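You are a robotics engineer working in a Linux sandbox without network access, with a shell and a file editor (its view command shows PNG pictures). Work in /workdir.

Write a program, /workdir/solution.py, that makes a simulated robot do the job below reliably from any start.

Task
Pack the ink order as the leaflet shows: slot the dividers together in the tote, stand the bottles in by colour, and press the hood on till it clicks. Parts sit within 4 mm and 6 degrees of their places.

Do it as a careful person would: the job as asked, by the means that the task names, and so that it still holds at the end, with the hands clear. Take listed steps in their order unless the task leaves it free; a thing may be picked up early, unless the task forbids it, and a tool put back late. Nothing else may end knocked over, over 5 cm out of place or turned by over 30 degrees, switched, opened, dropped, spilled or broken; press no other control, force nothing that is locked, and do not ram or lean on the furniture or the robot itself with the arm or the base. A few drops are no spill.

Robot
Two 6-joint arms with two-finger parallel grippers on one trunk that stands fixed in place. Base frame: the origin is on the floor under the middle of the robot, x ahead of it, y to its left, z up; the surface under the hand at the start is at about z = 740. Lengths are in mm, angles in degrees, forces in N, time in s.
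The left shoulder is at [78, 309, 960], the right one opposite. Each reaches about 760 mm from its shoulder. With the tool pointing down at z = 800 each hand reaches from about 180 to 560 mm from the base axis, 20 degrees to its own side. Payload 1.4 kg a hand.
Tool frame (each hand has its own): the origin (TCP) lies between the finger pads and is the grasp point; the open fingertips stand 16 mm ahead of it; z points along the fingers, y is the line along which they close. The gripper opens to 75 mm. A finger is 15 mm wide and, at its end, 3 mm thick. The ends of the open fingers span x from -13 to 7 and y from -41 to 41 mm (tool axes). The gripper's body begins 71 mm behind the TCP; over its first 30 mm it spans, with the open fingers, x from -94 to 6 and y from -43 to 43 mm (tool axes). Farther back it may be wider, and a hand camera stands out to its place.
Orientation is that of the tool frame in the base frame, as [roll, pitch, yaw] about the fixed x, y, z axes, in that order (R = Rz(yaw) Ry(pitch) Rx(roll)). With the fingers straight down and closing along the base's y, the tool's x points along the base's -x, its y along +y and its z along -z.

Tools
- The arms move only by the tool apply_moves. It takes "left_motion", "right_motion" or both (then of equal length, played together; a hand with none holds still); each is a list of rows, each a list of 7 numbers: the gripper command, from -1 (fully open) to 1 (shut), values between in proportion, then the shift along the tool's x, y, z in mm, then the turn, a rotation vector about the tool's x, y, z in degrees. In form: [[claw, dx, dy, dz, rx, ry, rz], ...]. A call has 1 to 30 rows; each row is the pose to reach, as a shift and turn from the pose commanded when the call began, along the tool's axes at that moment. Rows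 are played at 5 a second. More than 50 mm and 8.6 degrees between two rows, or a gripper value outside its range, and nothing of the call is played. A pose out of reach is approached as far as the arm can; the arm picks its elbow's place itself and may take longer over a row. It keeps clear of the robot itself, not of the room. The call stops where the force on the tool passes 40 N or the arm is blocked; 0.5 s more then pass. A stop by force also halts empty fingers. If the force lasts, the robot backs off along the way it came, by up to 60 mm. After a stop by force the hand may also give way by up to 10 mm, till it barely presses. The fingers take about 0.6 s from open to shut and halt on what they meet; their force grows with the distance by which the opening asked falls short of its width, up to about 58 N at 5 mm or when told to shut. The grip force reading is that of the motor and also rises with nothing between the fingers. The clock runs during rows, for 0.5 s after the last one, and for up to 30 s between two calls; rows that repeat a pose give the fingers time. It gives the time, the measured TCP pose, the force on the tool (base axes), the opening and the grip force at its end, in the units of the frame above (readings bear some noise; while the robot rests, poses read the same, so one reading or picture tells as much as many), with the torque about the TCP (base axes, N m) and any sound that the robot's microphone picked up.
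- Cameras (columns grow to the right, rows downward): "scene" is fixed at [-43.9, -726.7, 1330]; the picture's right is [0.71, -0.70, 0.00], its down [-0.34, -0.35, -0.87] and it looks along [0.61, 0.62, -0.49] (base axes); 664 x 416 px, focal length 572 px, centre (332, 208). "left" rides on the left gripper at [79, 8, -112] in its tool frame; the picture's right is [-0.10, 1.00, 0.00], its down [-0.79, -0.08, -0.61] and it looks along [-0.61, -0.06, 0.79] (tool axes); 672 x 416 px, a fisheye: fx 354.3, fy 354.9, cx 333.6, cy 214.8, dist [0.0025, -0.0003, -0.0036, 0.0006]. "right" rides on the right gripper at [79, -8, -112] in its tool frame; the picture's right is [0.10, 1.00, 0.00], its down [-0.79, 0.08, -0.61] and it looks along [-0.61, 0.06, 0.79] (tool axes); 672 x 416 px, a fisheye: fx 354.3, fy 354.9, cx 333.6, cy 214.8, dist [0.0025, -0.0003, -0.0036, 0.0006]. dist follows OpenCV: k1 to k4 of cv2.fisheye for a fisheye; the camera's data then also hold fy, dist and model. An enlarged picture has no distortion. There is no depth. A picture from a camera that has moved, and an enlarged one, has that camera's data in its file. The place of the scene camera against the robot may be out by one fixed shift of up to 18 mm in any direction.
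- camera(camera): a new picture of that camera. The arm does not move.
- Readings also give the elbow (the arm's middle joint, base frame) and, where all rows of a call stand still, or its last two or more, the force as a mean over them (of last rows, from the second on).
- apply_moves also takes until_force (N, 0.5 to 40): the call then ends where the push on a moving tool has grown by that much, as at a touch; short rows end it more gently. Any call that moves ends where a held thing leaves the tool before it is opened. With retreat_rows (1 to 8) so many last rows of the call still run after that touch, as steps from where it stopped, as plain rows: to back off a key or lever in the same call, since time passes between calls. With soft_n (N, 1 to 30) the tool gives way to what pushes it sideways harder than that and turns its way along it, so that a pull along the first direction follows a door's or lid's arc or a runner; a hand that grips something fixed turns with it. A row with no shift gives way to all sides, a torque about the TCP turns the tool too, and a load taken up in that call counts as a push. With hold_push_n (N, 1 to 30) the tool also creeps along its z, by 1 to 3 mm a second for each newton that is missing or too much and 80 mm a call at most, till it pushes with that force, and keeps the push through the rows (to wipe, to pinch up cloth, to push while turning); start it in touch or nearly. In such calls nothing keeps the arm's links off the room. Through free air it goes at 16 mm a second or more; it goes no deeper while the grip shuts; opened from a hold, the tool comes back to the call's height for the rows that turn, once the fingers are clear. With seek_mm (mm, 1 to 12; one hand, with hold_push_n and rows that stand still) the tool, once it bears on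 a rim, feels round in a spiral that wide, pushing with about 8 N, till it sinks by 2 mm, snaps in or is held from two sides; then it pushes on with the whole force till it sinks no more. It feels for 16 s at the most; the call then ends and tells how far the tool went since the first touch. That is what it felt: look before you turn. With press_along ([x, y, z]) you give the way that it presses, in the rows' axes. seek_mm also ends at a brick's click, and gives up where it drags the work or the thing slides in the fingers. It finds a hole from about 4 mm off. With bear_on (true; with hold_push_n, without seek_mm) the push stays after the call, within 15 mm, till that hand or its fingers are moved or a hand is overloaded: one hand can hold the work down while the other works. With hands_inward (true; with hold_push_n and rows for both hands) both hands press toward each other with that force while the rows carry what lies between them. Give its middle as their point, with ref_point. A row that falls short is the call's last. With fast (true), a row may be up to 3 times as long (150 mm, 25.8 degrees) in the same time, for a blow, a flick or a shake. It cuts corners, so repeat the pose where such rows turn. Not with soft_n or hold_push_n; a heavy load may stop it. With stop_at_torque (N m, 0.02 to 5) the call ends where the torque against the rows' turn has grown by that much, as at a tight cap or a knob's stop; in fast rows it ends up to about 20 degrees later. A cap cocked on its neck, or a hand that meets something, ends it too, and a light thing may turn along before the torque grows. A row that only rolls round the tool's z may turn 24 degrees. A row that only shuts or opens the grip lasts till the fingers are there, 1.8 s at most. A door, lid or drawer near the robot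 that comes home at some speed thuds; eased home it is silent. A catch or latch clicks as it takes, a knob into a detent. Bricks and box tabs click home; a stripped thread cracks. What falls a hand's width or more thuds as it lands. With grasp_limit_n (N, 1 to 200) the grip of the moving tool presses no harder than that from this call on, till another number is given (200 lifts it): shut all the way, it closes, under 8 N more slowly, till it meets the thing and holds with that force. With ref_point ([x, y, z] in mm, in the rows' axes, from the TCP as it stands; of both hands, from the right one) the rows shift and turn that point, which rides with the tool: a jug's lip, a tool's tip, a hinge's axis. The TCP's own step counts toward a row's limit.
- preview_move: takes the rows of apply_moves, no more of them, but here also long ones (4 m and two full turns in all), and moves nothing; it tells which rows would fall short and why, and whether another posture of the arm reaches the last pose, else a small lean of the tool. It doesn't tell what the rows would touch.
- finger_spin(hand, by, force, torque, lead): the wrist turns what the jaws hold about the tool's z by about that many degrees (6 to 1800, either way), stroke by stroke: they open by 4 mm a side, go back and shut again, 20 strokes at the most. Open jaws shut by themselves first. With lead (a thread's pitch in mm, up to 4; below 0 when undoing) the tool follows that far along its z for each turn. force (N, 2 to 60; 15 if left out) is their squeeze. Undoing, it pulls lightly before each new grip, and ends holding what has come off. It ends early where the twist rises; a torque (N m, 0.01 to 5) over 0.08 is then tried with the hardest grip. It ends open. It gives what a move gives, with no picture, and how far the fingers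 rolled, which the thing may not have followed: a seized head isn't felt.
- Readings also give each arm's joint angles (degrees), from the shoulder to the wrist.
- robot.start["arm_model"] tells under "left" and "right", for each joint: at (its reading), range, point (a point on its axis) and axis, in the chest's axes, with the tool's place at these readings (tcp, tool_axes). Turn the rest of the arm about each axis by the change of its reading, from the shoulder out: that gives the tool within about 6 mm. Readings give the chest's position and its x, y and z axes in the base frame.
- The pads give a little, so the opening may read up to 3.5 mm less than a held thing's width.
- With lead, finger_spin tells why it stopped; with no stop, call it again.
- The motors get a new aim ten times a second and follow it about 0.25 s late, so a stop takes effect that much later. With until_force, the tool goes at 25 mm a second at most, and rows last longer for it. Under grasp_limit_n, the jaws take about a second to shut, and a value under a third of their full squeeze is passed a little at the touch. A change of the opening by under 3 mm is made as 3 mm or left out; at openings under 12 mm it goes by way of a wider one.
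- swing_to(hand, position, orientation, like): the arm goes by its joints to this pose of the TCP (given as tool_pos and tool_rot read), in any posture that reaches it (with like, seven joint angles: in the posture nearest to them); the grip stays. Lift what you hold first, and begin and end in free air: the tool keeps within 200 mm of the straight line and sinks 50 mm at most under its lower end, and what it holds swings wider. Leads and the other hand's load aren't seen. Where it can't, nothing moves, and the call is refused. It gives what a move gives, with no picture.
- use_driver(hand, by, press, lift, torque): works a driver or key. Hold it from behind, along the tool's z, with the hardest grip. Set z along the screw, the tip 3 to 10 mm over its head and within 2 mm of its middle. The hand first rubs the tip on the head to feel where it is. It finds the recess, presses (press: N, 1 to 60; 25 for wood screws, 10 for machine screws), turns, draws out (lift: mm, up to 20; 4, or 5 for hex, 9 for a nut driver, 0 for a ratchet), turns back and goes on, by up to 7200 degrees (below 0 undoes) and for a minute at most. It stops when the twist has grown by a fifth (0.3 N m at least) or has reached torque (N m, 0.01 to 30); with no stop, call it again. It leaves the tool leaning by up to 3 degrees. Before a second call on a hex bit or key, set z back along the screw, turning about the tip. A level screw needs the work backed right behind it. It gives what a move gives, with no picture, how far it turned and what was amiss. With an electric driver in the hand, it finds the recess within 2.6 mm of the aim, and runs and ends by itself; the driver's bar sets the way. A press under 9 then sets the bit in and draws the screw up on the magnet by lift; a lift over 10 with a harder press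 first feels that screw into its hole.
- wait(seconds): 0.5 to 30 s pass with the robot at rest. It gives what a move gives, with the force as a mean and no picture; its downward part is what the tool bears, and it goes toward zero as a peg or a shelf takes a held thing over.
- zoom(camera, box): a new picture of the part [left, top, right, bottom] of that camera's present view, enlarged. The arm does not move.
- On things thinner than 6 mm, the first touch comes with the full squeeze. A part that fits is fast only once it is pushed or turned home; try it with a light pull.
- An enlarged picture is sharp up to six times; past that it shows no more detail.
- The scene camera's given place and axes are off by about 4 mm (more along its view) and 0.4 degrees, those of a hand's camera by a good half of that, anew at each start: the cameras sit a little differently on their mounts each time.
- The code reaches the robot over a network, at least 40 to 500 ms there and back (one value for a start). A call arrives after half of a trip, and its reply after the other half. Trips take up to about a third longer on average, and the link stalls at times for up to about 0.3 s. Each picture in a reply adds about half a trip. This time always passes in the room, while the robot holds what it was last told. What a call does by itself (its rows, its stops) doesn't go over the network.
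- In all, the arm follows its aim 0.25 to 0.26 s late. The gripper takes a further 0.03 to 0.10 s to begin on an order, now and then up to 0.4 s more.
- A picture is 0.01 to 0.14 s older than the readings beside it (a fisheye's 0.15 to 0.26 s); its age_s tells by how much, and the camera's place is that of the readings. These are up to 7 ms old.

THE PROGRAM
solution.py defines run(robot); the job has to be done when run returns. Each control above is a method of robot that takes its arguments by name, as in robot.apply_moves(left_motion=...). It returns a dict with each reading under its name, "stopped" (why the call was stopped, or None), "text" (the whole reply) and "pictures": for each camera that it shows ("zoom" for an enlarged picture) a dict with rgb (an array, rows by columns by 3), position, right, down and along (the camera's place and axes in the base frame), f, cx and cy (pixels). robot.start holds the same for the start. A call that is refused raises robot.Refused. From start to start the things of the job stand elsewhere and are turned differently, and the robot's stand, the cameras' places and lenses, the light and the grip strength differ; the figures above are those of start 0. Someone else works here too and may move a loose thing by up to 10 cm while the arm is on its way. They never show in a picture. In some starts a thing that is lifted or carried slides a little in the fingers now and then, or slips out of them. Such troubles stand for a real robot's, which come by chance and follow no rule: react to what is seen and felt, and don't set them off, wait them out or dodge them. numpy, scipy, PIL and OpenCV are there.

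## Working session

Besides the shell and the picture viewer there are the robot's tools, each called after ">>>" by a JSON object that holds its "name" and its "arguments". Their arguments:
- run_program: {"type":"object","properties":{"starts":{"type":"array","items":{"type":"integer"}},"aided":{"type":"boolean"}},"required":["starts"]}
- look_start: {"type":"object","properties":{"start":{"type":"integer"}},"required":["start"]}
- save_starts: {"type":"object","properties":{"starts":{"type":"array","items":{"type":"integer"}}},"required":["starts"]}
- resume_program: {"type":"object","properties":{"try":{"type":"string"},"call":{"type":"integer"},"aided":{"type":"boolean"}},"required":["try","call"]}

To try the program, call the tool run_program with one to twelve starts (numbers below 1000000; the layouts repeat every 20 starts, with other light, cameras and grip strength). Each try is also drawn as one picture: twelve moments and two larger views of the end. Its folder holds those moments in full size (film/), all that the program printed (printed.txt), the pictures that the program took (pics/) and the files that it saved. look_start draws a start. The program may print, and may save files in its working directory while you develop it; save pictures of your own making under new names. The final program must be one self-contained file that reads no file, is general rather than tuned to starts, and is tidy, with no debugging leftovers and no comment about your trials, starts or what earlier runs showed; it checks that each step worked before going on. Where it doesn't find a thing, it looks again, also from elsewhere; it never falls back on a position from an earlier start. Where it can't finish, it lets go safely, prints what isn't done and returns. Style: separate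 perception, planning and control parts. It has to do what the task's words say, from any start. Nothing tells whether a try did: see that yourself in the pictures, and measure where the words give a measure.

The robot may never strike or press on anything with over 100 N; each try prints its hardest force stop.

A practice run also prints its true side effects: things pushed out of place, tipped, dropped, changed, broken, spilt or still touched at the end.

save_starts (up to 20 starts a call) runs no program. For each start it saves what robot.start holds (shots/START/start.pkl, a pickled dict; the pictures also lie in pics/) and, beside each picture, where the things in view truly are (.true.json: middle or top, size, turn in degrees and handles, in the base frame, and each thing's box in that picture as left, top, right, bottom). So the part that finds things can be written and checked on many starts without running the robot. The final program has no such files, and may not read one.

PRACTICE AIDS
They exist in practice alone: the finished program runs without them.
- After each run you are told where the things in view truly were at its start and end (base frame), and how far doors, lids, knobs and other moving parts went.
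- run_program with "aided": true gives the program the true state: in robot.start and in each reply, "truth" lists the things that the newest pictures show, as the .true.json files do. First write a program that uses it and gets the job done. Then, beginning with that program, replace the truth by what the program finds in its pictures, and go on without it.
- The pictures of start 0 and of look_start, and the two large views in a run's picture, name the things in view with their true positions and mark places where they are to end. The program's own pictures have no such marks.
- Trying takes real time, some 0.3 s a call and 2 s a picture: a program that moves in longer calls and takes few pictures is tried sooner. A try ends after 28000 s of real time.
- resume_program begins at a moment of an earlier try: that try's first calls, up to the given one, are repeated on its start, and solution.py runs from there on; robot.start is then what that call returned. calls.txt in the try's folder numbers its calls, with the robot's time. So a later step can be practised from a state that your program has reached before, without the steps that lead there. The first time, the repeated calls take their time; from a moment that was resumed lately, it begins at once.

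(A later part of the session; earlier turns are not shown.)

```bash
cd /workdir; cat src/70_job.py
```

```text
# =============================================================================
# Control: the job, step by step.
# =============================================================================

# Places for the left hand, as position, heading and lean; the right one takes their mirror images.
# These are relative to the tote's foot:
TOTE_VIEWS = [([-65, 115, 240], -20, 20), ([-120, 60, 250], -15, 25), ([-70, 190, 250], -45, 30)]
RACK_VIEWS = [([-55, 260, 240], 0, 20), ([-110, 330, 250], -10, 20), ([-100, 200, 250], 20, 25)]
WATCH = {LONG: ([-160, 130, 200], -35, 45), SHORT: ([-70, 225, 235], -60, 50)}
HOOD_WATCH = [([-160, 130, 250], -35, 45), ([-70, 225, 250], -60, 50)]
# and these are in the base frame:
PARKED = ([370, 340, 990], 0, 10)
ASIDE = ([330, 480, 1000], 20, 10)
HOOD_VIEWS = [([480, 450, 980], 15, 20), ([380, 430, 1000], 10, 12), ([440, 300, 1000], 0, 18),
              ([400, 520, 1000], 30, 15)]
BOTTLE_VIEWS = [([410, 340, 1000], 0, 14), ([520, 340, 985], 0, 22), ([440, 450, 1000], -25, 20),
                ([440, 200, 1000], 15, 20), ([310, 320, 1000], 0, 5), ([400, 450, 1000], 30, 15),
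                ([340, 120, 1000], -25, 10)]
HOVER = 6.0             # the height over a gate from which a thing is aimed
CLEAR = TABLE + 125     # the height over which nothing stands
ATTEMPTS = 20


class Job:
    def __init__(self, robot):
        calibration = Calibration({side: Linkage(robot.start, side) for side in ("left", "right")})
        self.hands = self.left, self.right = [Hand(robot, side, calibration) for side in ("left", "right")]
        self.left.partner, self.right.partner = self.right, self.left
        self.scene = Scene(calibration, {"left": self.left, "right": self.right})
        self.tote = self.scene.tote
        self.setbacks = 0           # how often the present step has failed
        self.plan = None            # the transfer that it last took in hand

    # ---- moving about ----

    def travel(self, hand, tool, pivot=(0, 0, 0)):
        hand.reset_aim()
        joints, _ = within_reach(hand, tool, apply(tool, pivot))
        if joints is None:
            raise Failure(f"the {hand.side} hand cannot reach there")
        if np.abs(joints - hand.joints).max() > 2 and hand.follow(free_path(self.scene, hand, joints)):
            raise Failure(f"the {hand.side} hand met something on its way")

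    def stand(self, hand, place, origin=(0, 0, 0)):
        (x, y, z), heading, lean = place
        side = 1 if hand is self.left else -1
        self.travel(hand, pose(np.add(origin, [x, side * y, z]), tool_rotation(side * heading, lean)))

    def stand_by_tote(self, hand, place):
        self.stand(hand, place, self.tote.frame[:3, 3])

    def rise(self, hand, height, pivot=(0, 0, 0)):
        if hand.follow(straight_path(hand, shifted(hand.frame, height * UP), pivot=pivot)):
            raise Failure(f"the {hand.side} hand was held back")

    def get_clear(self, hand):
        """Lift a hand, with what it holds, over everything."""
        points = apply(hand.frame, np.vstack(hand_probes(hand.opening)))
        if hand.load:
            points = np.vstack([points, apply(hand.load.frame, hand.load.hull.corners)])
        if points[:, 2].min() < CLEAR:
            self.rise(hand, CLEAR + 10 - points[:, 2].min())

    def steer(self, hand, locate, goal, tolerances, rounds):
        """Creep until the tool is at goal(), which locate() brings up to date.  Tells whether it is."""
        for attempt in range(rounds + 1):
            locate()

            def miss(joints):
                return offset(goal(), hand.tool_at(joints)) / tolerances

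            if np.abs(miss(hand.joints)).max() <= 1:
                return True
            if attempt == rounds or not hand.creep(miss):
                return False

    # ---- gripping ----

    def poise(self, plan, distance):
        plan.thing.move_to(plan.source, plan.thing.holder)
        plan.hand.claw = 1 - 2 * plan.opening / FULL_OPENING
        self.travel(plan.hand, plan.poised(distance))

    def grasp(self, plan):
        hand, thing = plan.hand, plan.thing
        hand.set_opening(0)
        if not max(thing.width - 3.5, 1) < hand.opening < thing.width + 1.5:
            hand.set_opening(plan.opening)
            self.scene.misses.append(plan.poised(0))
            if thing.colour in BOTTLES:
                self.scene.forget(thing)
            raise Failure(f"the fingers did not close on the {thing.name}")
        thing.move_to(thing.frame, hand)
        hand.load, hand.gripped, self.plan = thing, thing.place, plan
        hand.trail.unsettle(0.25)

    def release(self, hand, opening, holder):
        hand.load.move_to(hand.load.frame, holder)
        hand.load = None
        hand.set_opening(opening)
        hand.trail.unsettle(0.25)

    def set_down(self, hand, goal):
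        """Set the load down on the table."""
        load = hand.load
        tool = goal @ inverse(load.place)
        self.travel(hand, shifted(tool, 30 * UP), load.place[:3, 3])
        self.see_held(hand)
        tool = goal @ inverse(load.place)
        hand.follow(straight_path(hand, shifted(tool, 20 * UP), shifted(tool, -5 * UP), step=3.0), touching=True)
        self.release(hand, load.width + 14, None)
        load.move_to(shifted(load.frame, (goal[2, 3] - load.frame[2, 3]) * UP))
        self.get_clear(hand)

    def let_go(self):
        """Set down what the hands hold."""
        for hand in self.hands:
            if hand.load:
                self.stand(hand.partner, PARKED)
                self.set_down(hand, plan_set_down(self.scene, hand))

    # ---- putting things in their places ----

    def height_over(self, thing, gate):
        return apply(thing.frame, gate.key)[2] - apply(self.tote.frame @ gate.goal, gate.key)[2]

    def enter(self, hand, locate, gate):
        """Lower the load through a gate.  Tells whether it went in.

        Only the shoulder moves on the way in, so the place where the load will cross the
        gate's level is known beforehand; the other joints set that place while it hovers.
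        """
        load, patience, pushes = hand.load, 0, 0
        for _ in range(24):
            rider, target = load.place @ pose(gate.key), self.tote.frame @ gate.goal @ pose(gate.key)
            level, height = target[2, 3], self.height_over(load, gate)

            def miss(joints):
                errors = offset(target, hand.tool_at(hand.lowered(joints, rider, level)) @ rider)
                errors[2] = (hand.tool_at(joints) @ rider)[2, 3] - level - HOVER
                return errors / gate.tolerances

            def lower(to):
                hand.step(hand.lowered(hand.joints, rider, level + to) - hand.joints, touching=height < 2 or to < 0)

            aligned = np.abs(np.delete(miss(hand.joints), 2)).max() <= 1 + 0.1 * patience
            if height < gate.passed + gate.slack * (pushes >= 2):
                return True
            if height < 2 and (pushes >= 2 or not pushes and not aligned):
                lower(HOVER + 2)
                patience, pushes = 0, 0
            elif (height < 2 or aligned and height < 3 * HOVER or patience >= 6
                  or not hand.creep(miss, touching=gate.passed > 0)):
                lower(gate.aim)
                pushes += 1
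            else:
                patience, pushes = patience + 1, 0
            locate()
        return False

    def feel_through(self, hand, locate, gate):
        """Lead the load along a gate's way; the soft wrist lets it slide along what it meets."""
        tools = [self.tote.frame @ frame @ inverse(hand.load.place) for frame in gate.way]
        hand.follow(straight_path(hand, *tools, step=2.5), touching=True)
        locate()
        return self.height_over(hand.load, gate) < gate.passed

    def hover(self, hand, gate, height):
        """Carry the load to some height over a gate."""
        self.travel(hand, shifted(self.tote.frame @ gate.goal, height * UP) @ inverse(hand.load.place),
                    apply(hand.load.place, gate.key))

    def insert(self, hand, locate, *routes):
        """Pass the load through the gates of a route; where one is missed, begin anew by the next route."""
        routes = (5 * routes)[:5]
        for gates, following in zip(routes, routes[1:]):
            locate()
            if all((self.feel_through if gate.way else self.enter)(hand, locate, gate) for gate in gates):
                return
            starts = [shifted(self.tote.frame @ route[0].goal, 2 * HOVER * UP) for route in (gates, following)]
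            hand.follow(straight_path(hand, *(np.array(starts) @ inverse(hand.load.place))), touching=True)
        raise Failure(f"the {hand.load.name} did not go in")

    def sink(self, hand, goal, level_at, end_at):
        """Take the load down in line with a pose, from one height over it to another."""
        frame = self.tote.frame @ goal
        level_at = min(level_at, hand.load.frame[2, 3] - frame[2, 3])
        tools = [shifted(frame, height * UP) @ inverse(hand.load.place) for height in (level_at, end_at)]
        hand.follow(straight_path(hand, *tools, step=4.0), touching=True)

    def seated(self, frame, seat):
        errors = offset(self.tote.frame @ seat, frame)
        return np.abs(errors[:2]).max() < 4 and errors[2] < 2 and np.abs(errors[3:5]).max() < 3.5

    def bear_down(self, posts, most):
        """Press with the fingertips of (hand, pose) pairs, by turns and up to a force each.  Tells of a click."""
        for hand, tool in posts:
            hand.follow(straight_path(hand, shifted(tool, -4 * UP), step=3.0), touching=True)
            hand.heard = ""
        clicked = False
        for force, (hand, tool) in itertools.product(np.arange(6, most + 1, 4), posts):
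            sunk = (apply(hand.frame, FINGERTIP) - apply(tool, FINGERTIP)) * UP
            stopped = hand.push(hand.joints_for(shifted(tool, sunk))[0], force)
            clicked = "snap" in hand.heard or "click" in hand.heard
            if clicked or stopped:
                break
        for hand, _ in posts:
            hand.push(hand.joints, 0)
        for hand, _ in posts:
            self.rise(hand, 45)
        return clicked

    # ---- finding things ----

    def look_for(self, name, hand, find, places, origin=(0, 0, 0)):
        for place in places:
            self.stand(hand, place, origin)
            if find(hand, hand.look()):
                return
        raise Failure(f"the {name} was not found")

    def survey(self):
        """Find the tote with each hand's camera, and then the other things."""
        def find_tote(hand, view):
            self.scene.fix_on_fingers(hand, view)
            return self.scene.fix_on_tote(hand, view, 0.48)

        self.look_for("tote", self.right, find_tote, TOTE_VIEWS, self.tote.frame[:3, 3])
        self.survey_bottles(self.right)
        self.stand_by_tote(self.right, WATCH[LONG])
        self.scene.fix_on_tote(self.right, self.right.look())
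        self.look_for("tote", self.left, find_tote, TOTE_VIEWS, self.tote.frame[:3, 3])
        self.look_for("rack", self.left, self.scene.find_rack, RACK_VIEWS, self.tote.frame[:3, 3])
        self.look_for("hood", self.left, self.scene.find_hood, HOOD_VIEWS)

    def survey_bottles(self, hand):
        """Look over a hand's side of the table until as many bottles of each colour are known as there are cells."""
        for place in BOTTLE_VIEWS:
            self.stand(hand, place)
            view = hand.look()
            self.scene.fix_on_tote(hand, view)
            self.scene.find_bottles(hand, view, toppled=self.setbacks > 0)
            if self.scene.all_found():
                return

    def inspect_cells(self):
        """Look into the tote, from several sides if a bottle is missing."""
        self.stand(self.left, PARKED)
        for place in TOTE_VIEWS:
            self.stand_by_tote(self.right, place)
            view = self.right.look()
            if self.scene.fix_on_tote(self.right, view):
                self.scene.find_packed(self.right, view)
                if not self.scene.missing_colours():
                    return

    def watch(self, watcher, thing, guesses=None):
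        """Measure a thing against the tote, both in one picture."""
        points = np.vstack([apply(t.frame, t.body.corners) for t in (self.tote, thing)])
        for own in ([3, 3, 3, 1.5, 1.5, 1.5], [8, 8, 8, 5, 5, 3]):
            view = watcher.look(points)
            if self.scene.fix_on_tote(watcher, view, loose=thing) and self.scene.measure(
                    watcher, view, thing, own, 0.25, guesses, 0 if guesses else 4):
                return thing.frame
        raise Failure(f"the {thing.name} could not be seen at the tote")

    def see_held(self, hand):
        """Measure the tote, and a held bottle, in the hand's own picture."""
        view = hand.look()
        self.scene.fix_on_tote(hand, view)
        if hand.load.colour in BOTTLES:
            self.scene.measure_held(hand, view)

    # ---- dividers ----

    def take_divider(self, plan):
        hand, scene = plan.hand, self.scene

        def locate():
            if not scene.measure(hand, hand.look(), plan.thing.holder or plan.thing, [2, 2, 1, 0.3, 0.3, 1], 0.3):
                raise Failure(f"the {plan.thing.name} is not where it was")

        self.poise(plan, 55)
        self.steer(hand, locate, partial(plan.poised, 34), [4, 2, 4, 2, 2, 2], 3)
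        self.steer(hand, locate, partial(plan.poised, 0), [2.5, 1.5, 2.5, 1.2, 1.5, 1.2], 3)
        self.grasp(plan)
        self.rise(hand, 35)

    def set_divider(self, plan, seat, length):
        hand, watcher, divider = plan.hand, plan.hand.partner, plan.thing
        _, _, height, roll, _, _ = offset(self.tote.frame @ seat, plan.goal)
        gates, locate = divider_gates(seat, length, roll), partial(self.watch, watcher, divider)
        self.hover(hand, gates[0], 3 * HOVER)
        self.see_held(hand)
        self.stand_by_tote(watcher, WATCH[length])
        self.insert(hand, locate, gates)
        goal = shifted(seat, height * UP)
        for overshoot in (3, 7, 12) if height < 40 else ():
            self.sink(hand, goal, TOTE_RIM - TOTE_FLOOR - 20 - height, -overshoot)
            if self.seated(locate(), goal):
                break
        if abs(roll) > 5:
            self.right_up(hand, seat)
        else:
            self.release(hand, DIVIDER_OPENING, self.tote)
        self.rise(hand, max(45 - height, 30))

    def right_up(self, hand, seat):
        """Let a leaning divider go, and push it upright with the finger that it leans on."""
        across = (self.tote.frame @ seat)[:3, 1]
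        gap = across @ ((self.tote.frame @ seat)[:3, 3] - hand.frame[:3, 3])
        self.release(hand, 12, self.tote)
        beyond = shifted(hand.frame, (gap + 4.5 * np.sign(gap)) * across)
        hand.follow(straight_path(hand, beyond, step=2.0), touching=True)

    def settle(self, divider, watcher, seat, length):
        """See that a divider stands on the tote's floor; push it down if it does not."""
        for _ in range(4):
            self.stand_by_tote(watcher, WATCH[length])
            guesses = [shifted(self.tote.frame @ seat, height * UP) for height in range(0, 50, 9)]
            if self.seated(self.watch(watcher, divider, guesses + [divider.frame]), seat):
                divider.place = seat
                return
            raised = np.sign(divider.frame[2, 0]) * (abs(divider.frame[2, 0]) > 0.03)
            along = 68 * raised or (20 if length == LONG else 0)
            hand, tool = plan_press(self.scene, self.hands, apply(divider.frame, [along, 0, DIVIDER_HEIGHT]))
            self.stand(hand.partner, PARKED)
            hand.claw = 1.0
            self.travel(hand, shifted(tool, 25 * UP))
            self.steer(hand, lambda: self.scene.fix_on_tote(hand, hand.look()), lambda: shifted(tool, 6 * UP),
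                       [1.5, 1.5, 3, 3, 3, 3], 4)
            self.bear_down([(hand, tool)], 10)
            self.stand(watcher.partner, PARKED)
        raise Failure(f"the {divider.name} does not stand on the tote's floor")

    def trace_divider(self, divider, seat, length):
        """A divider that has slipped is in its guides in the tote, or back in the rack."""
        self.stand(self.left, PARKED)
        self.stand_by_tote(self.right, WATCH[length])
        view = self.right.look()
        self.scene.fix_on_tote(self.right, view)
        guesses = [shifted(self.tote.frame @ seat, height * UP) for height in range(0, 50, 9)]
        if self.scene.measure(self.right, view, divider, [3, 3, 4, 3, 3, 2], 0.45, guesses, 0):
            divider.move_to(divider.frame, self.tote)
            self.scene.add(divider)
        else:
            divider.move_to(self.plan.source, self.scene.rack)

    def fetch_divider(self, seat, length):
        scene = self.scene
        if self.setbacks:
            self.stand(self.right, PARKED)
            self.look_for("rack", self.left, scene.find_rack, RACK_VIEWS, self.tote.frame[:3, 3])
        waiting = [d for d in scene.dividers if d.holder is scene.rack and d.body is DIVIDERS[length]]
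        plan = plan_divider(scene, waiting, seat, length)
        if plan.hand is None:
            raise Failure("no way was found to put a divider in")
        if plan.hand is self.right:
            self.stand(self.left, ASIDE)
        else:
            self.stand_by_tote(self.right, WATCH[length])
        self.take_divider(plan)

    def pack_divider(self, seat, length):
        if self.plan and self.plan.thing.holder is None:
            self.trace_divider(self.plan.thing, seat, length)
        if not self.plan or self.plan.thing.holder is self.scene.rack:
            self.fetch_divider(seat, length)
        plan = self.plan
        if (self.tote.frame @ seat)[:3, 0] @ plan.goal[:3, 0] < 0:
            seat = seat @ upright([0, 0, 0], 180)
        if plan.hand.load:
            self.set_divider(plan, seat, length)
        self.settle(plan.thing, plan.hand.partner, seat, length)

    # ---- bottles ----

    def take_bottle(self, plan):
        hand, bottle, scene = plan.hand, plan.thing, self.scene
        bottle.width = 2 * (BOTTLE_RADIUS if plan.opening == WIDE_OPENING else CAP_RADIUS)

        def locate(strict=True):
            view = hand.look()
            if bottle.holder is self.tote:
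                scene.fix_on_tote(hand, view)
            elif scene.measure(hand, view, bottle, [1, 4, 4, 3, 0.3, 0.1] if is_lying(bottle.frame)
                               else [3, 3, 1, 0.3, 0.3, 0.1], 0.35):
                plan.keep_turn(plan.grip[:3, 3])
            elif strict:
                scene.forget(bottle)
                raise Failure(f"the {bottle.name} is not where it was")

        self.stand(hand.partner, PARKED)
        if is_lying(bottle.frame):      # take aim from over the standing ones, and go straight down between them
            self.poise(plan, 120)
            self.steer(hand, partial(locate, strict=False), partial(plan.poised, 115), [9, 9, 12, 4, 4, 4], 2)
            hand.follow(straight_path(hand, plan.poised(100), plan.poised(45)))
        else:
            self.poise(plan, 45)
        self.steer(hand, locate, partial(plan.poised, 40), [9, 9, 12, 4, 4, 4], 2)
        hand.follow(straight_path(hand, plan.poised(28), plan.poised(0)))
        self.steer(hand, partial(locate, strict=False), partial(plan.poised, 0), [3, 2.5, 2.5, 2, 2.5, 4], 3)
        self.grasp(plan)

    def move_bottle(self, plan):
        hand, goal = plan.hand, inverse(self.tote.frame) @ plan.goal
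        self.take_bottle(plan)
        self.rise(hand, BOTTLE_HEIGHT + 15, hand.load.place[:3, 3])
        if np.all(np.abs(goal[:2, 3]) < TOTE_INSIDE):
            gate = mouth_gate(upright(nearest_cell(goal), yaw_of(goal)))
            self.hover(hand, gate, 42)
            self.insert(hand, partial(self.see_held, hand), [gate])
            self.set_bottle(hand)
        else:
            self.set_down(hand, plan.goal)

    def set_bottle(self, hand):
        """Stand a held bottle in the middle of the cell that it is in, and measure where it has come to stand."""
        bottle = hand.load
        place = inverse(self.tote.frame) @ bottle.frame
        seat = upright(nearest_cell(place), yaw_of(place))
        self.sink(hand, seat, 55, HOVER + 2)
        self.insert(hand, partial(self.see_held, hand), [floor_gate(seat)])
        self.release(hand, BOTTLE_OPENING - 4, self.tote)
        bottle.place = seat
        self.rise(hand, 45)
        view = hand.look()
        if self.scene.fix_on_tote(hand, view, loose=bottle):
            self.scene.measure_packed(hand, view, bottle)

    def centre_bottles(self):
        """Set anew the bottles that stand off the middle of their cells."""
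        for bottle in self.scene.bottles():
            while self.scene.is_off_centre(bottle):
                bottle.corrections += 1
                plan = plan_centring(self.scene, bottle)
                if plan.hand:
                    self.take_bottle(plan)
                    self.rise(plan.hand, 2 * HOVER)
                    self.set_bottle(plan.hand)

    def next_bottle_move(self, colour):
        """A bottle that is wrong in the tote comes first, then one that stands, then one that lies."""
        scene = self.scene
        waiting = sorted((bottle for bottle in scene.bottles([colour]) if not scene.is_packed(bottle)),
                         key=lambda bottle: -bottle.sightings)
        standing = [bottle for bottle in waiting if not is_lying(bottle.frame)]
        standing = [bottle for bottle in standing if bottle.holder is self.tote][:1] or standing
        cells = [cell for cell in CELLS[colour] if scene.bottle_in(cell) in (None, *standing)]
        plans = itertools.chain((plan_bottle(scene, standing, cells) for _ in standing[:1]),
                                (plan_raising(scene, bottle) for bottle in waiting if is_lying(bottle.frame)),
                                (plan_clearing(scene, bottle) for bottle in waiting))
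        plan = next((plan for plan in plans if plan.hand), None)
        if plan is None:
            raise Failure(f"no way was found to put a {COLOUR_NAMES[colour]} bottle in" if waiting
                          else f"a {COLOUR_NAMES[colour]} bottle was not found")
        return plan

    def pack_bottles(self, colour):
        def complete():
            return sum(map(self.scene.is_packed, self.scene.bottles([colour]))) == len(CELLS[colour])

        self.let_go()
        self.stand(self.left, PARKED)
        self.survey_bottles(self.right)
        if self.setbacks:
            self.inspect_cells()
        if self.setbacks and colour in self.scene.missing_colours():
            self.stand(self.right, PARKED)
            self.survey_bottles(self.left)
        for _ in range(14):
            if complete():
                self.inspect_cells()
                self.centre_bottles()
                if complete():
                    return
            self.move_bottle(self.next_bottle_move(colour))
            self.centre_bottles()
        raise Failure(f"the {COLOUR_NAMES[colour]} bottles are not all in their cells")

    # ---- hood ----

    def take_hood(self, plan):
        hand, hood = plan.hand, plan.thing

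        def locate():
            if not self.scene.measure(hand, hand.look(), hood, [3, 3, 1, 0.3, 0.3, 1], 0.25, body=HANDLE):
                raise Failure("the hood is not where it was")
            plan.keep_turn(np.subtract(HANDLE_CENTRE, [HANDLE_SIZE[0], 0, 0]))

        self.poise(plan, 60)
        self.steer(hand, locate, partial(plan.poised, 52), [8, 5, 8, 3, 3, 3], 2)
        hand.follow(straight_path(hand, plan.poised(30), plan.poised(2)))
        self.steer(hand, lambda: None, partial(plan.poised, 0), [2, 3, 3, 2, 2, 2], 3)
        self.grasp(plan)
        self.rise(hand, max(CLEAR - 15 - hood.frame[2, 3], 40))

    def fetch_hood(self):
        self.stand(self.right, PARKED)
        if self.scene.hood.holder is None:
            self.look_for("hood", self.left, self.scene.find_hood, HOOD_VIEWS)
        plan = plan_hood(self.scene)
        if plan.hand is None:
            raise Failure("no way was found to put the hood on")
        self.stand(plan.hand.partner, PARKED)
        self.take_hood(plan)

    def set_hood(self, plan):
        hand, watcher, hood = plan.hand, plan.hand.partner, plan.thing
        routes = plan_hood_routes(self.scene, hand, inverse(self.tote.frame) @ plan.goal)
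        self.hover(hand, routes[0][0], 65)
        for place in HOOD_WATCH:
            self.stand_by_tote(watcher, place)
            self.watch(watcher, hood)
        self.hover(hand, routes[0][0], 3 * HOVER)
        self.insert(hand, partial(self.watch, watcher, hood), *routes)
        self.release(hand, HOOD_OPENING, self.tote)
        self.rise(hand, 45)

    def hood_sits(self):
        """Whether the hood rests level on the tote's flange, by the mean of two views."""
        hood, errors = self.scene.hood, []
        self.stand(self.left, PARKED)
        for place in HOOD_WATCH[::-1]:
            self.stand_by_tote(self.right, place)
            errors.append(offset(self.tote.frame, self.watch(self.right, hood))[:3] - HOOD_SEAT[:3, 3])
        return np.abs(np.mean(errors, 0)).max() < 4 and angle_between(hood.frame[:3, 2], UP) < 3.5

    def press_hood(self):
        """Both hands press on the hood's top, one at each end."""
        self.stand(self.right, PARKED)
        posts = []
        for hand, y in ((self.left, 78), (self.right, -78)):
            point = apply(self.tote.frame, [0, y, TOTE_FLANGE + HOOD_SIZE[2]])
            posts.append(plan_press(self.scene, [hand], point, [(hand_body(0), tool) for _, tool in posts]))
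            hand.claw = 1.0
            self.travel(hand, shifted(posts[-1][1], 30 * UP))
        if not self.bear_down(posts, 22):
            raise Failure("the hood did not click")

    def close_tote(self):
        hood = self.scene.hood
        if hood.holder is None or hood.holder is self.tote and not self.hood_sits():
            self.fetch_hood()
        if hood.holder in self.hands:
            self.set_hood(self.plan)
            if not self.hood_sits():
                raise Failure("the hood does not sit on the tote")
        self.press_hood()

    # ---- the whole ----

    def steps(self):
        return [("finding the things", self.survey),
                *[(f"divider {number}", partial(self.pack_divider, *seat))
                  for number, seat in enumerate(DIVIDER_SEATS, 1)],
                *[(f"the {name} bottles", partial(self.pack_bottles, colour)) for colour, name in COLOUR_NAMES.items()],
                ("the hood", self.close_tote)]

    def persist(self, name, step):
        """Do a step; where it fails, lift the hands clear and take it up again.  Tells whether it was done."""
        self.plan = None
        for self.setbacks in range(ATTEMPTS):
            try:
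                for hand in self.hands if self.setbacks else ():
                    self.get_clear(hand)
                step()
                return True
            except Failure as failure:
                print(f"Setback with {name}: {failure}.")
                if isinstance(failure, Slipped):
                    self.scene.forget(failure.thing)
        return False

    def withdraw(self):
        for hand in self.hands:
            self.get_clear(hand)
        self.let_go()
        for hand in self.hands:
            self.stand(hand, PARKED)


def run(robot):
    job = Job(robot)
    steps = job.steps()
    while steps and job.persist(*steps[0]):
        steps.pop(0)
    job.persist("withdrawing", job.withdraw)
    print("Not done: " + ", ".join(name for name, _ in steps) + "." if steps else "The order is packed.")
```

```bash
cd /workdir; grep -n "press_hood" runs/034_start159/log.txt | head -3; n=$(grep -n "press_hood" runs/034_start159/log.txt | head -1 | cut -d: -f1); sed -n "$((n-12)),$((n+60))p" runs/034_start159/log.txt | cut -c1-260
```

```text
2491:== press_hood call 733 t 1521
2563:== press_hood call 772 t 1626
2602:== press_hood call 794 t 1695
    play left c728 t1508 n6 dq[-0.13 -0.78 -9.39 8.52 -0.36 0.25] lag[0.28 -3.24 2.35 -0.98 -0.83 0.14] b23 z194.5 F[0 0 -2] w35.5 
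== set_hood done: hood in tote frame [-0.5 0.9 50.5 -1.4 1.7 -90.4] base [591.3 -60.8 790.5]
    play left c730 t1516 n35 dq[-26.81 -58.48 55.18 44.98 64.27 29.60] lag[-0.53 -1.29 0.48 1.08 -0.00 -0.07] b78 z254.6 F[1 -0 0] w35.5 
    look right pic305 f862
      fit tote s0.60 n467 d[-0.1 0.3 -0.1 -0.0 0.1 0.2] 1.0s
      fit rack s0.59 n409 d[-0.8 -0.4 -1.0 1.1 -0.2 -0.3] 0.3s
  hood [-1.7 -1.0 0.3 -0.9 -0.0 -0.6] in hand [-1.0 1.7 49.5 -0.7 0.7 -90.6]
    play right c732 t1521 n14 dq[20.27 -28.87 36.05 -26.92 28.33 42.26] lag[0.56 -0.72 0.81 -0.87 0.83 0.70] b98 z253.2 F[2 -0 0] w39.6 
    look right pic306 f795
      fit tote s0.59 n647 d[0.8 1.5 0.5 -0.1 -0.5 -0.1] 0.9s
      fit rack s0.63 n425 d[3.1 -1.1 2.4 0.7 -0.1 0.3] 0.2s
  hood [1.5 -2.1 2.7 -0.2 -0.1 -0.4] in hand [-2.1 -1.5 51.9 -0.2 0.0 -90.4]
== press_hood call 733 t 1521
    play right c734 t1527 n18 dq[-17.45 11.78 -20.47 41.05 16.28 11.19] lag[-0.19 0.62 -0.88 0.71 0.48 0.39] b78 z248.0 F[0 0 1] w39.6 
    play left c735 t1533 n25 dq[34.60 42.24 -37.90 -34.31 4.25 8.23] lag[0.48 -1.10 2.28 -0.92 -0.02 0.53] b40 z174.4 F[-0 -1 0] w0.0 
    play right c736 t1537 n20 dq[24.08 41.88 -41.79 -17.84 2.36 9.00] lag[0.25 0.61 -0.21 -0.57 0.26 0.09] b36 z162.3 F[-3 -1 -0] w0.0 
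== bear_down 22 call 736 t 1537
    play left c737 t1542 n18 dq[0.14 0.24 7.83 -7.27 0.03 0.07] lag[0.54 -0.35 1.32 -0.19 -0.11 0.63] b48 z135.8 F[1 0 0] w0.0 
    play right c738 t1545 n13 dq[-0.28 -0.69 7.03 -7.15 -0.24 -0.53] lag[0.06 1.71 0.72 -0.73 -0.43 -0.12] b43 z138.0 F[0 -0 6] w0.0 
    play left c739 t1548 n12 dq[-0.14 0.76 -1.40 1.85 -0.17 -0.08] lag[0.39 1.03 2.60 4.70 -0.37 0.36] b47 z132.9 F[-0 -0 3] w0.0 
  push 6 tip[5.6 79.3 120.2] F[-0.4 -0.4 3.3] dq[-0.4 0.5 0.2 -1.5 -0.2 -0.4]
    play right c740 t1551 n10 dq[0.07 0.56 -0.98 1.02 -0.03 -0.02] lag[0.14 3.16 1.18 3.46 -0.04 0.20] b42 z137.1 F[-2 -1 6] w0.0 
  push 6 tip[1.3 -78.3 122.5] F[-1.9 -1.1 6.5] dq[-0.1 -0.1 0.6 -0.9 -0.1 -0.2]
    play left c741 t1552 n6 dq[0.07 0.19 -0.13 0.24 0.06 0.04] lag[0.32 2.63 4.19 6.35 -0.55 0.30] b47 z131.3 F[-1 0 8] w0.0 
  push 10 tip[4.7 79.1 118.5] F[-0.7 0.5 8.5] dq[-0.3 0.5 -0.3 -0.7 -0.2 -0.4]
    play right c742 t1554 n5 dq[0.01 0.13 -0.07 0.14 0.10 0.01] lag[0.12 4.58 2.38 4.58 -0.17 0.19] b42 z136.2 F[-0 0 11] w0.0 
  push 10 tip[0.9 -78.6 121.5] F[-0.3 0.1 10.9] dq[-0.1 -0.0 0.3 -0.5 0.0 -0.2]
    play left c743 t1556 n6 dq[-0.01 -0.12 -0.02 -1.57 0.14 -0.01] lag[0.33 4.49 5.55 9.98 -0.80 0.31] b47 z136.0 F[0 -0 0] w0.0 stopped in row 6 (left hand): the arm was blocked (hand on something outside); the commanded pose is now the measured one
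  push 14 tip[10.7 76.6 123.5] F[0.0 -0.5 0.5] dq[-0.3 0.4 -0.6 -2.0 -0.0 -0.4]
    play left c744 t1558 n6 dq[-0.04 -0.16 0.09 0.88 -0.22 0.01] lag[0.04 -1.57 0.61 -1.78 -0.22 -0.03] b47 z135.1 F[1 -0 -0] w0.0 
  push 0 tip[7.4 78.0 122.5] F[0.9 -0.4 -0.3] dq[-0.0 -0.2 0.1 0.9 -0.2 0.0]
    play right c745 t1561 n10 dq[-0.06 -5.06 1.35 -5.80 -0.02 -0.01] lag[0.11 5.00 -1.46 5.80 -0.05 0.02] b43 z188.9 F[0 0 1] w0.0 
  push 0 tip[28.5 -71.1 175.7] F[0.5 0.2 0.6] dq[-0.1 -5.1 1.4 -5.8 -0.0 -0.0]
    play left c746 t1563 n6 dq[-0.07 -1.37 -8.88 10.97 -0.51 -0.08] lag[0.06 -1.37 0.05 -1.64 0.08 0.05] b38 z183.7 F[-0 -1 0] w0.0 
    play right c747 t1565 n6 dq[-0.00 -6.58 -5.96 2.23 -0.05 -0.05] lag[0.06 9.02 -7.99 9.83 -0.01 0.06] b37 z288.0 F[-2 -0 -1] w0.0 
!! Setback with the hood: the hood did not click. call 747 t 1565
    play left c749 t1571 n25 dq[-34.95 -41.78 39.90 30.66 -3.37 -8.99] lag[-0.26 -0.84 0.53 0.36 -0.24 -0.35] b78 z255.6 F[1 0 1] w0.0 
    play right c750 t1576 n19 dq[-27.66 -19.98 31.41 3.65 -51.57 -59.88] lag[1.04 6.40 -6.01 10.96 4.42 -2.02] b68 z289.3 F[2 -1 0] w0.0 
    look right pic307 f301
      fit tote s0.64 n496 d[1.6 -2.6 0.6 -0.2 -0.3 -0.2] 0.9s
      fit rack s0.68 n371 d[4.0 -0.6 0.9 -0.2 -0.4 0.7] 0.2s
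  hood [5.4 -2.7 3.6 -0.3 -0.5 0.4] in hand [-2.7 -5.4 52.8 -0.6 -0.1 -89.6]
    play right c752 t1581 n14 dq[21.89 -28.71 36.54 -28.24 33.57 41.22] lag[0.71 5.85 -5.55 10.73 1.37 -0.03] b105 z279.7 F[2 -0 0] w0.0 
    look right pic308 f301
      fit tote s0.64 n551 d[-0.1 1.0 -0.9 0.0 -0.1 0.2] 0.8s
      fit rack s0.67 n415 d[-0.5 -3.3 1.0 -0.6 -0.3 -0.8] 0.2s
  hood [5.0 -6.0 4.6 -0.9 -0.7 -0.4] in hand [-6.0 -5.0 53.8 -1.3 0.1 -90.4]
    play right c754 t1587 n20 dq[-19.72 11.50 -20.47 43.44 11.03 9.43] lag[1.70 8.13 -7.91 10.66 5.60 0.94] b85 z256.4 F[-1 1 -2] w0.0 
 plan plan_hood hood right g0 lean75 cost77 from[586 -67] to[592 -62 789] tilt0
== take_hood hood call 754 t 1587
    play right c756 t1595 n32 dq[18.51 50.14 -50.69 -24.71 -65.42 -46.57] lag[0.47 6.45 -0.45 7.51 0.46 -1.87] b34 z262.1 F[-3 -0 -1] w36.0 
    look right pic309 f301
      fit handle s0.58 n69 d[5.0 -6.1 2.1 -0.7 -0.4 1.1] 0.1s
    play right c758 t1598 n7 dq[0.36 0.37 1.89 -2.64 0.45 2.55] lag[0.22 5.54 1.43 6.57 1.38 -1.64] b36 z250.3 F[-2 -1 0] w36.0 
   step want[-0.00 4.47 3.33 2.59 0.58 0.89] got[0.36 0.37 1.89 -2.64 0.45 2.55]
    look right pic310 f301
      fit handle s0.59 n86 d[0.9 0.2 -0.1 -0.6 -0.2 1.2] 0.1s
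    play right c760 t1600 n6 dq[-0.27 4.32 -0.16 2.70 -0.07 1.53] lag[-0.05 4.90 3.16 6.52 0.92 -2.08] b36 z205.4 F[0 -0 0] w36.0 
   step want[-0.38 3.66 2.90 2.62 -0.00 -0.00] got[-0.27 4.32 -0.16 2.70 -0.07 1.53]
    look right pic311 f301
      fit handle s0.69 n54 d[-1.1 -0.8 -0.8 -0.3 -0.8 0.9] 0.1s
  steer False left[14.8 2.2 -1.2 -1.3 1.0 0.6]
    play right c762 t1602 n8 dq[-0.03 2.49 -1.78 -6.16 -0.26 -3.85] lag[-0.11 4.21 5.37 4.34 0.55 -2.05] b34 z201.4 F[-2 -1 1] w36.0 
    play right c763 t1606 n14 dq[-0.00 -3.29 6.59 -4.63 0.38 1.33] lag[-0.09 4.32 3.80 5.97 1.25 -1.88] b40 z201.2 F[0 0 0] w36.0 
   step want[-0.30 -0.00 10.20 -0.00 0.35 -0.00] got[-0.00 -3.29 6.59 -4.63 0.38 1.33]
    play right c764 t1609 n11 dq[-0.19 2.06 -3.69 2.69 -0.78 -0.31] lag[-0.27 4.85 3.50 6.97 0.52 -3.08] b37 z200.0 F[-1 -0 0] w36.0 
   step want[-0.38 5.07 -0.00 7.91 -0.66 -2.51] got[-0.19 2.06 -3.69 2.69 -0.78 -0.31]
    play right c765 t1613 n14 dq[0.27 -3.11 6.90 -6.20 1.63 1.27] lag[0.17 4.28 3.28 6.43 1.21 -2.16] b44 z196.5 F[1 0 0] w36.0 
   step want[-0.00 -0.00 9.89 -0.92 1.53 -0.00] got[0.27 -3.11 6.90 -6.20 1.63 1.27]
  steer False left[53.5 26.7 6.0 -4.0 1.9 9.9]
    play right c766 t1614 n2 dq[0.02 0.06 -0.12 0.20 -0.08 0.00] lag[0.14 4.22 3.37 6.26 1.29 -2.16] b43 z196.4 F[-2 0 0] w0.0 
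    play right c767 t1615 n2 dq[0.03 -0.03 0.08 -0.07 0.06 -0.10] lag[0.12 4.25 3.26 6.36 1.23 -2.06] b44 z196.2 F[-0 0 -0] w36.0 
!! Setback with the hood: the fingers did not close on the hood. call 767 t 1615
```

```bash
cd /workdir; cat src/60_control.py
```

```text
# =============================================================================
# Control: one hand, on joints that are soft, stick and have play.
# =============================================================================

JOINT_SCATTER = np.array([0.12, 0.3, 0.5, 0.2, 0.12, 0.15])     # of the places where the joints stop
STIFFNESS = np.radians([80, 80, 80, 12, 12, 12]) * 1000         # in N mm a degree
SWIVEL_PLAY = 0.3
SHOULDER = np.eye(6)[1]
WIDE_VIEW = [70, 0, 600, 60]


class Slipped(Failure):
    def __init__(self, thing):
        super().__init__(f"the {thing.name} slipped out of the fingers")
        self.thing = thing


class Trail:
    """Learns how far each joint stops from its aim: a sag, and a dead band against its motion."""

    def __init__(self):
        self.state = np.c_[np.zeros(6), [0.25, 0.85, 0.45, 0.5, 0.42, 0.45]]
        self.doubt = np.array([np.diag([0.1, 0.1]) ** 2] * 6)

    def lead(self, directions):
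        return self.state[:, 0] + directions * self.state[:, 1]

    def unsettle(self, by):
        self.doubt[:, 0, 0] += np.square(by)

    def learn(self, lag, directions):
        self.unsettle(0.04)
        for joint in np.flatnonzero(directions):
            slope, doubt = np.array([1, directions[joint]]), self.doubt[joint]
            gain = doubt @ slope / (slope @ doubt @ slope + JOINT_SCATTER[joint] ** 2)
            self.state[joint] += gain * np.clip(lag[joint] - slope @ self.state[joint], -1, 1)
            doubt -= np.outer(gain, slope @ doubt)


class Hand:
    def __init__(self, robot, side, calibration):
        self.robot, self.side, self.calibration = robot, side, calibration
        self.linkage = calibration.linkages[side]
        self._take(robot.start)
        self.aim, self.aim_known = self.read, True
        self.mount = self.stated_mount = inverse(self.read) @ View(robot.start["pictures"][side]).camera
        self.trail = Trail()
        self.play = 0.0                 # where the first joint stands in its play
        self.stuck = np.zeros(6)        # the ways that joints failed to go at the last step
        self.claw, self.load, self.partner = -1.0, None, None
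        self.gripped = None             # the load's pose in the hand as the fingers closed
        self.heard = ""

    @property
    def frame(self):
        return self.tool_at(self.joints)

    @property
    def camera(self):
        return self.frame @ self.mount

    def tool_at(self, joints):
        return self.calibration.tool(self.side, joints)

    def joints_for(self, tools):
        return self.calibration.joints(self.side, tools)

    def _take(self, reply):
        angles = Rotation.from_euler("xyz", reply[f"{self.side}_tool_rot"], degrees=True)
        self.read = pose(reply[f"{self.side}_tool_pos"], angles.as_matrix())
        self.joints = self.linkage.solve(self.read)[0]
        self.opening = float(reply[f"{self.side}_grip_width"])
        self.force = np.array(reply[f"{self.side}_wrist_force"], float)
        self.reply = reply

    def _call(self, control, **arguments):
        try:
            reply = control(**arguments)
        except self.robot.Refused as refusal:
            raise Failure(f"the robot refused a call: {refusal}") from refusal
        self.heard += "".join(line for line in reply["text"].splitlines() if line.startswith("heard"))
        return reply

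    def look(self, points=None):
        """A picture of the whole view below the fingers, or an enlarged one of some points."""
        box = WIDE_VIEW if points is None else self._box(points)
        return View(self._call(self.robot.zoom, camera=self.side, box=box)["pictures"]["zoom"])

    def _box(self, points):
        lens = View(self.robot.start["pictures"][self.side])
        seen = apply(inverse(self.camera), points)
        flat = seen[:, :2] / np.maximum(seen[:, 2:], 1)
        middle, half = (flat.min(0) + flat.max(0)) / 2, np.ptp(flat, axis=0).max() / 2 + 0.03
        left, right = lens.project([[middle[0] + s * half, middle[1], 1] for s in (-1, 1)])
        row = (left[1] + right[1]) / 2
        if half > 0.9 or row < 10 or left[0] < 0 or right[0] > lens.size[0]:
            return WIDE_VIEW
        return [int(left[0]), int(row) - 10, int(right[0]), int(row) + 10]

    def _play(self, aims):
        """Send the joints' aims, a row each.  Tells why the call stopped, if it did."""
        poses = [self.linkage.forward(aim)[0] for aim in aims]
        before, rows = self.joints, []
        for target in poses:
            start = rows[-1] if rows else self.aim
            change = offset(start, target)
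            count = int(max(np.linalg.norm(change[:3]) / 45, np.linalg.norm(change[3:]) / 8)) + 1
            rows += [nudge(start, change * (k + 1) / count) for k in range(count)]
        stopped = None
        while rows and not stopped:
            batch, rows = rows[:30], rows[30:]
            motion = [[self.claw, *map(float, offset(self.aim, row))] for row in batch]
            reply = self._call(self.robot.apply_moves, **{f"{self.side}_motion": motion})
            for hand in (self, self.partner):
                hand._take(reply)
            stopped = self.reply["stopped"]
            if stopped or "out of reach" in self.reply["text"]:
                self.aim, self.aim_known = self.read, False
            else:
                self.aim = batch[-1]
        swivel, self.stuck = self.joints[0] - before[0], np.zeros(6)
        self.play = np.clip(self.play + swivel, -SWIVEL_PLAY / 2, SWIVEL_PLAY / 2)
        for hand in (self, self.partner):
            hand.check_load()
        return stopped

    def check_load(self):
        if self.load is not None and self.opening < self.load.width / 3:
            lost, self.load = self.load, None
            lost.move_to(lost.frame)
            raise Slipped(lost)

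    def _learn(self, directions):
        if self.aim_known:
            self.trail.learn(self.linkage.solve(self.aim)[0] - self.joints, directions)

    def follow(self, path, touching=False):
        """Go through these joint angles, with each aim led by the joint's dead band."""
        aims, last, directions = [], self.joints, np.zeros(6)
        for joints in path:
            directions = np.clip(directions + (joints - last) / 0.15, -1, 1)
            aims.append(joints + self.trail.lead(directions))
            last = joints
        stopped = self._play(aims + aims[-1:])
        if not touching:
            self._learn(np.trunc(directions))
        return stopped

    def step(self, change, touching=False):
        """Turn some joints a little, and leave the others stuck where they are."""
        before, directions = self.joints, np.sign(change)
        lead, lag = self.trail.lead(directions), self.linkage.solve(self.aim)[0] - before
        farther = directions * np.maximum(directions * lead, directions * lag)
        start = before + np.where(self.stuck * directions > 0, farther, lead)
        start[0] += (directions[0] * SWIVEL_PLAY / 2 - self.play) * abs(directions[0])
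        count = int(np.abs(change).max() / 0.8) + 1
        self._play([start + change * min(k, count) / count for k in range(1, count + 2)])
        moved = directions * (self.joints - before)
        self.stuck = directions * (moved < 0.4 * np.abs(change))
        if not touching:
            self._learn(directions * (moved > 0.2))

    def creep(self, miss, touching=False):
        """Make miss(joints), a vector of errors in units of their tolerances, smaller.

        Every joint that moves adds some error, so only those move that are worth it.
        Tells whether any did.
        """
        now, slopes = miss(self.joints), slopes_of(lambda change: miss(self.joints + change), 6)
        scatter = np.sum(slopes ** 2, 0) * JOINT_SCATTER ** 2
        best = (np.inf, np.zeros(6))
        for chosen in itertools.product((0, 1), repeat=6):
            used = slopes * chosen
            change = -np.linalg.solve(used.T @ used + 0.01 * np.eye(6), used.T @ now)
            cost = np.sum((used @ change + now) ** 2) + scatter @ chosen + 0.01 * change @ change
            if cost < best[0] and self.linkage.room(self.joints + change) > -3:
                best = (cost, change)
        if best[1].any():
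            self.step(best[1], touching)
        return best[1].any()

    def push(self, joints, force):
        """Bear down with the fingertips in a posture, by aiming each joint beyond it as far as that takes."""
        torques = -force * slopes_of(lambda change: apply(self.tool_at(joints + change), FINGERTIP), 6)[2]
        bend = np.degrees(torques) / STIFFNESS
        start, end = self.linkage.solve(self.aim)[0], joints + bend + self.trail.lead(np.clip(bend, -1, 1))
        count = int(np.abs(end - start).max() / 0.8) + 1
        return self._play([start + (end - start) * min(k, count) / count for k in range(1, count + 4)])

    def lowered(self, joints, rider, height):
        """The joints after the shoulder alone has brought a frame that rides on the tool to a height."""
        here, there = ((self.tool_at(joints + angle * SHOULDER) @ rider)[2, 3] for angle in (0, 1))
        return joints + SHOULDER * (height - here) / (there - here)

    def set_opening(self, opening):
        self.claw = 1 - 2 * opening / FULL_OPENING
        self._play([self.linkage.solve(self.aim)[0]] * 2)

    def reset_aim(self):
        """After a stop the commanded pose is not known; in free air, command one outright."""
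        if not self.aim_known:
            aim, angles = self.read, Rotation.from_matrix(self.read[:3, :3]).as_euler("xyz", degrees=True)
            try:
                self._take(self._call(
                    self.robot.swing_to, hand=self.side, position=aim[:3, 3].tolist(), orientation=angles.tolist(),
                    like=list(map(float, self.reply[f"{self.side}_joint angles"]))))
            except Failure:
                return
            self.aim, self.aim_known = aim, not self.reply["stopped"]
```

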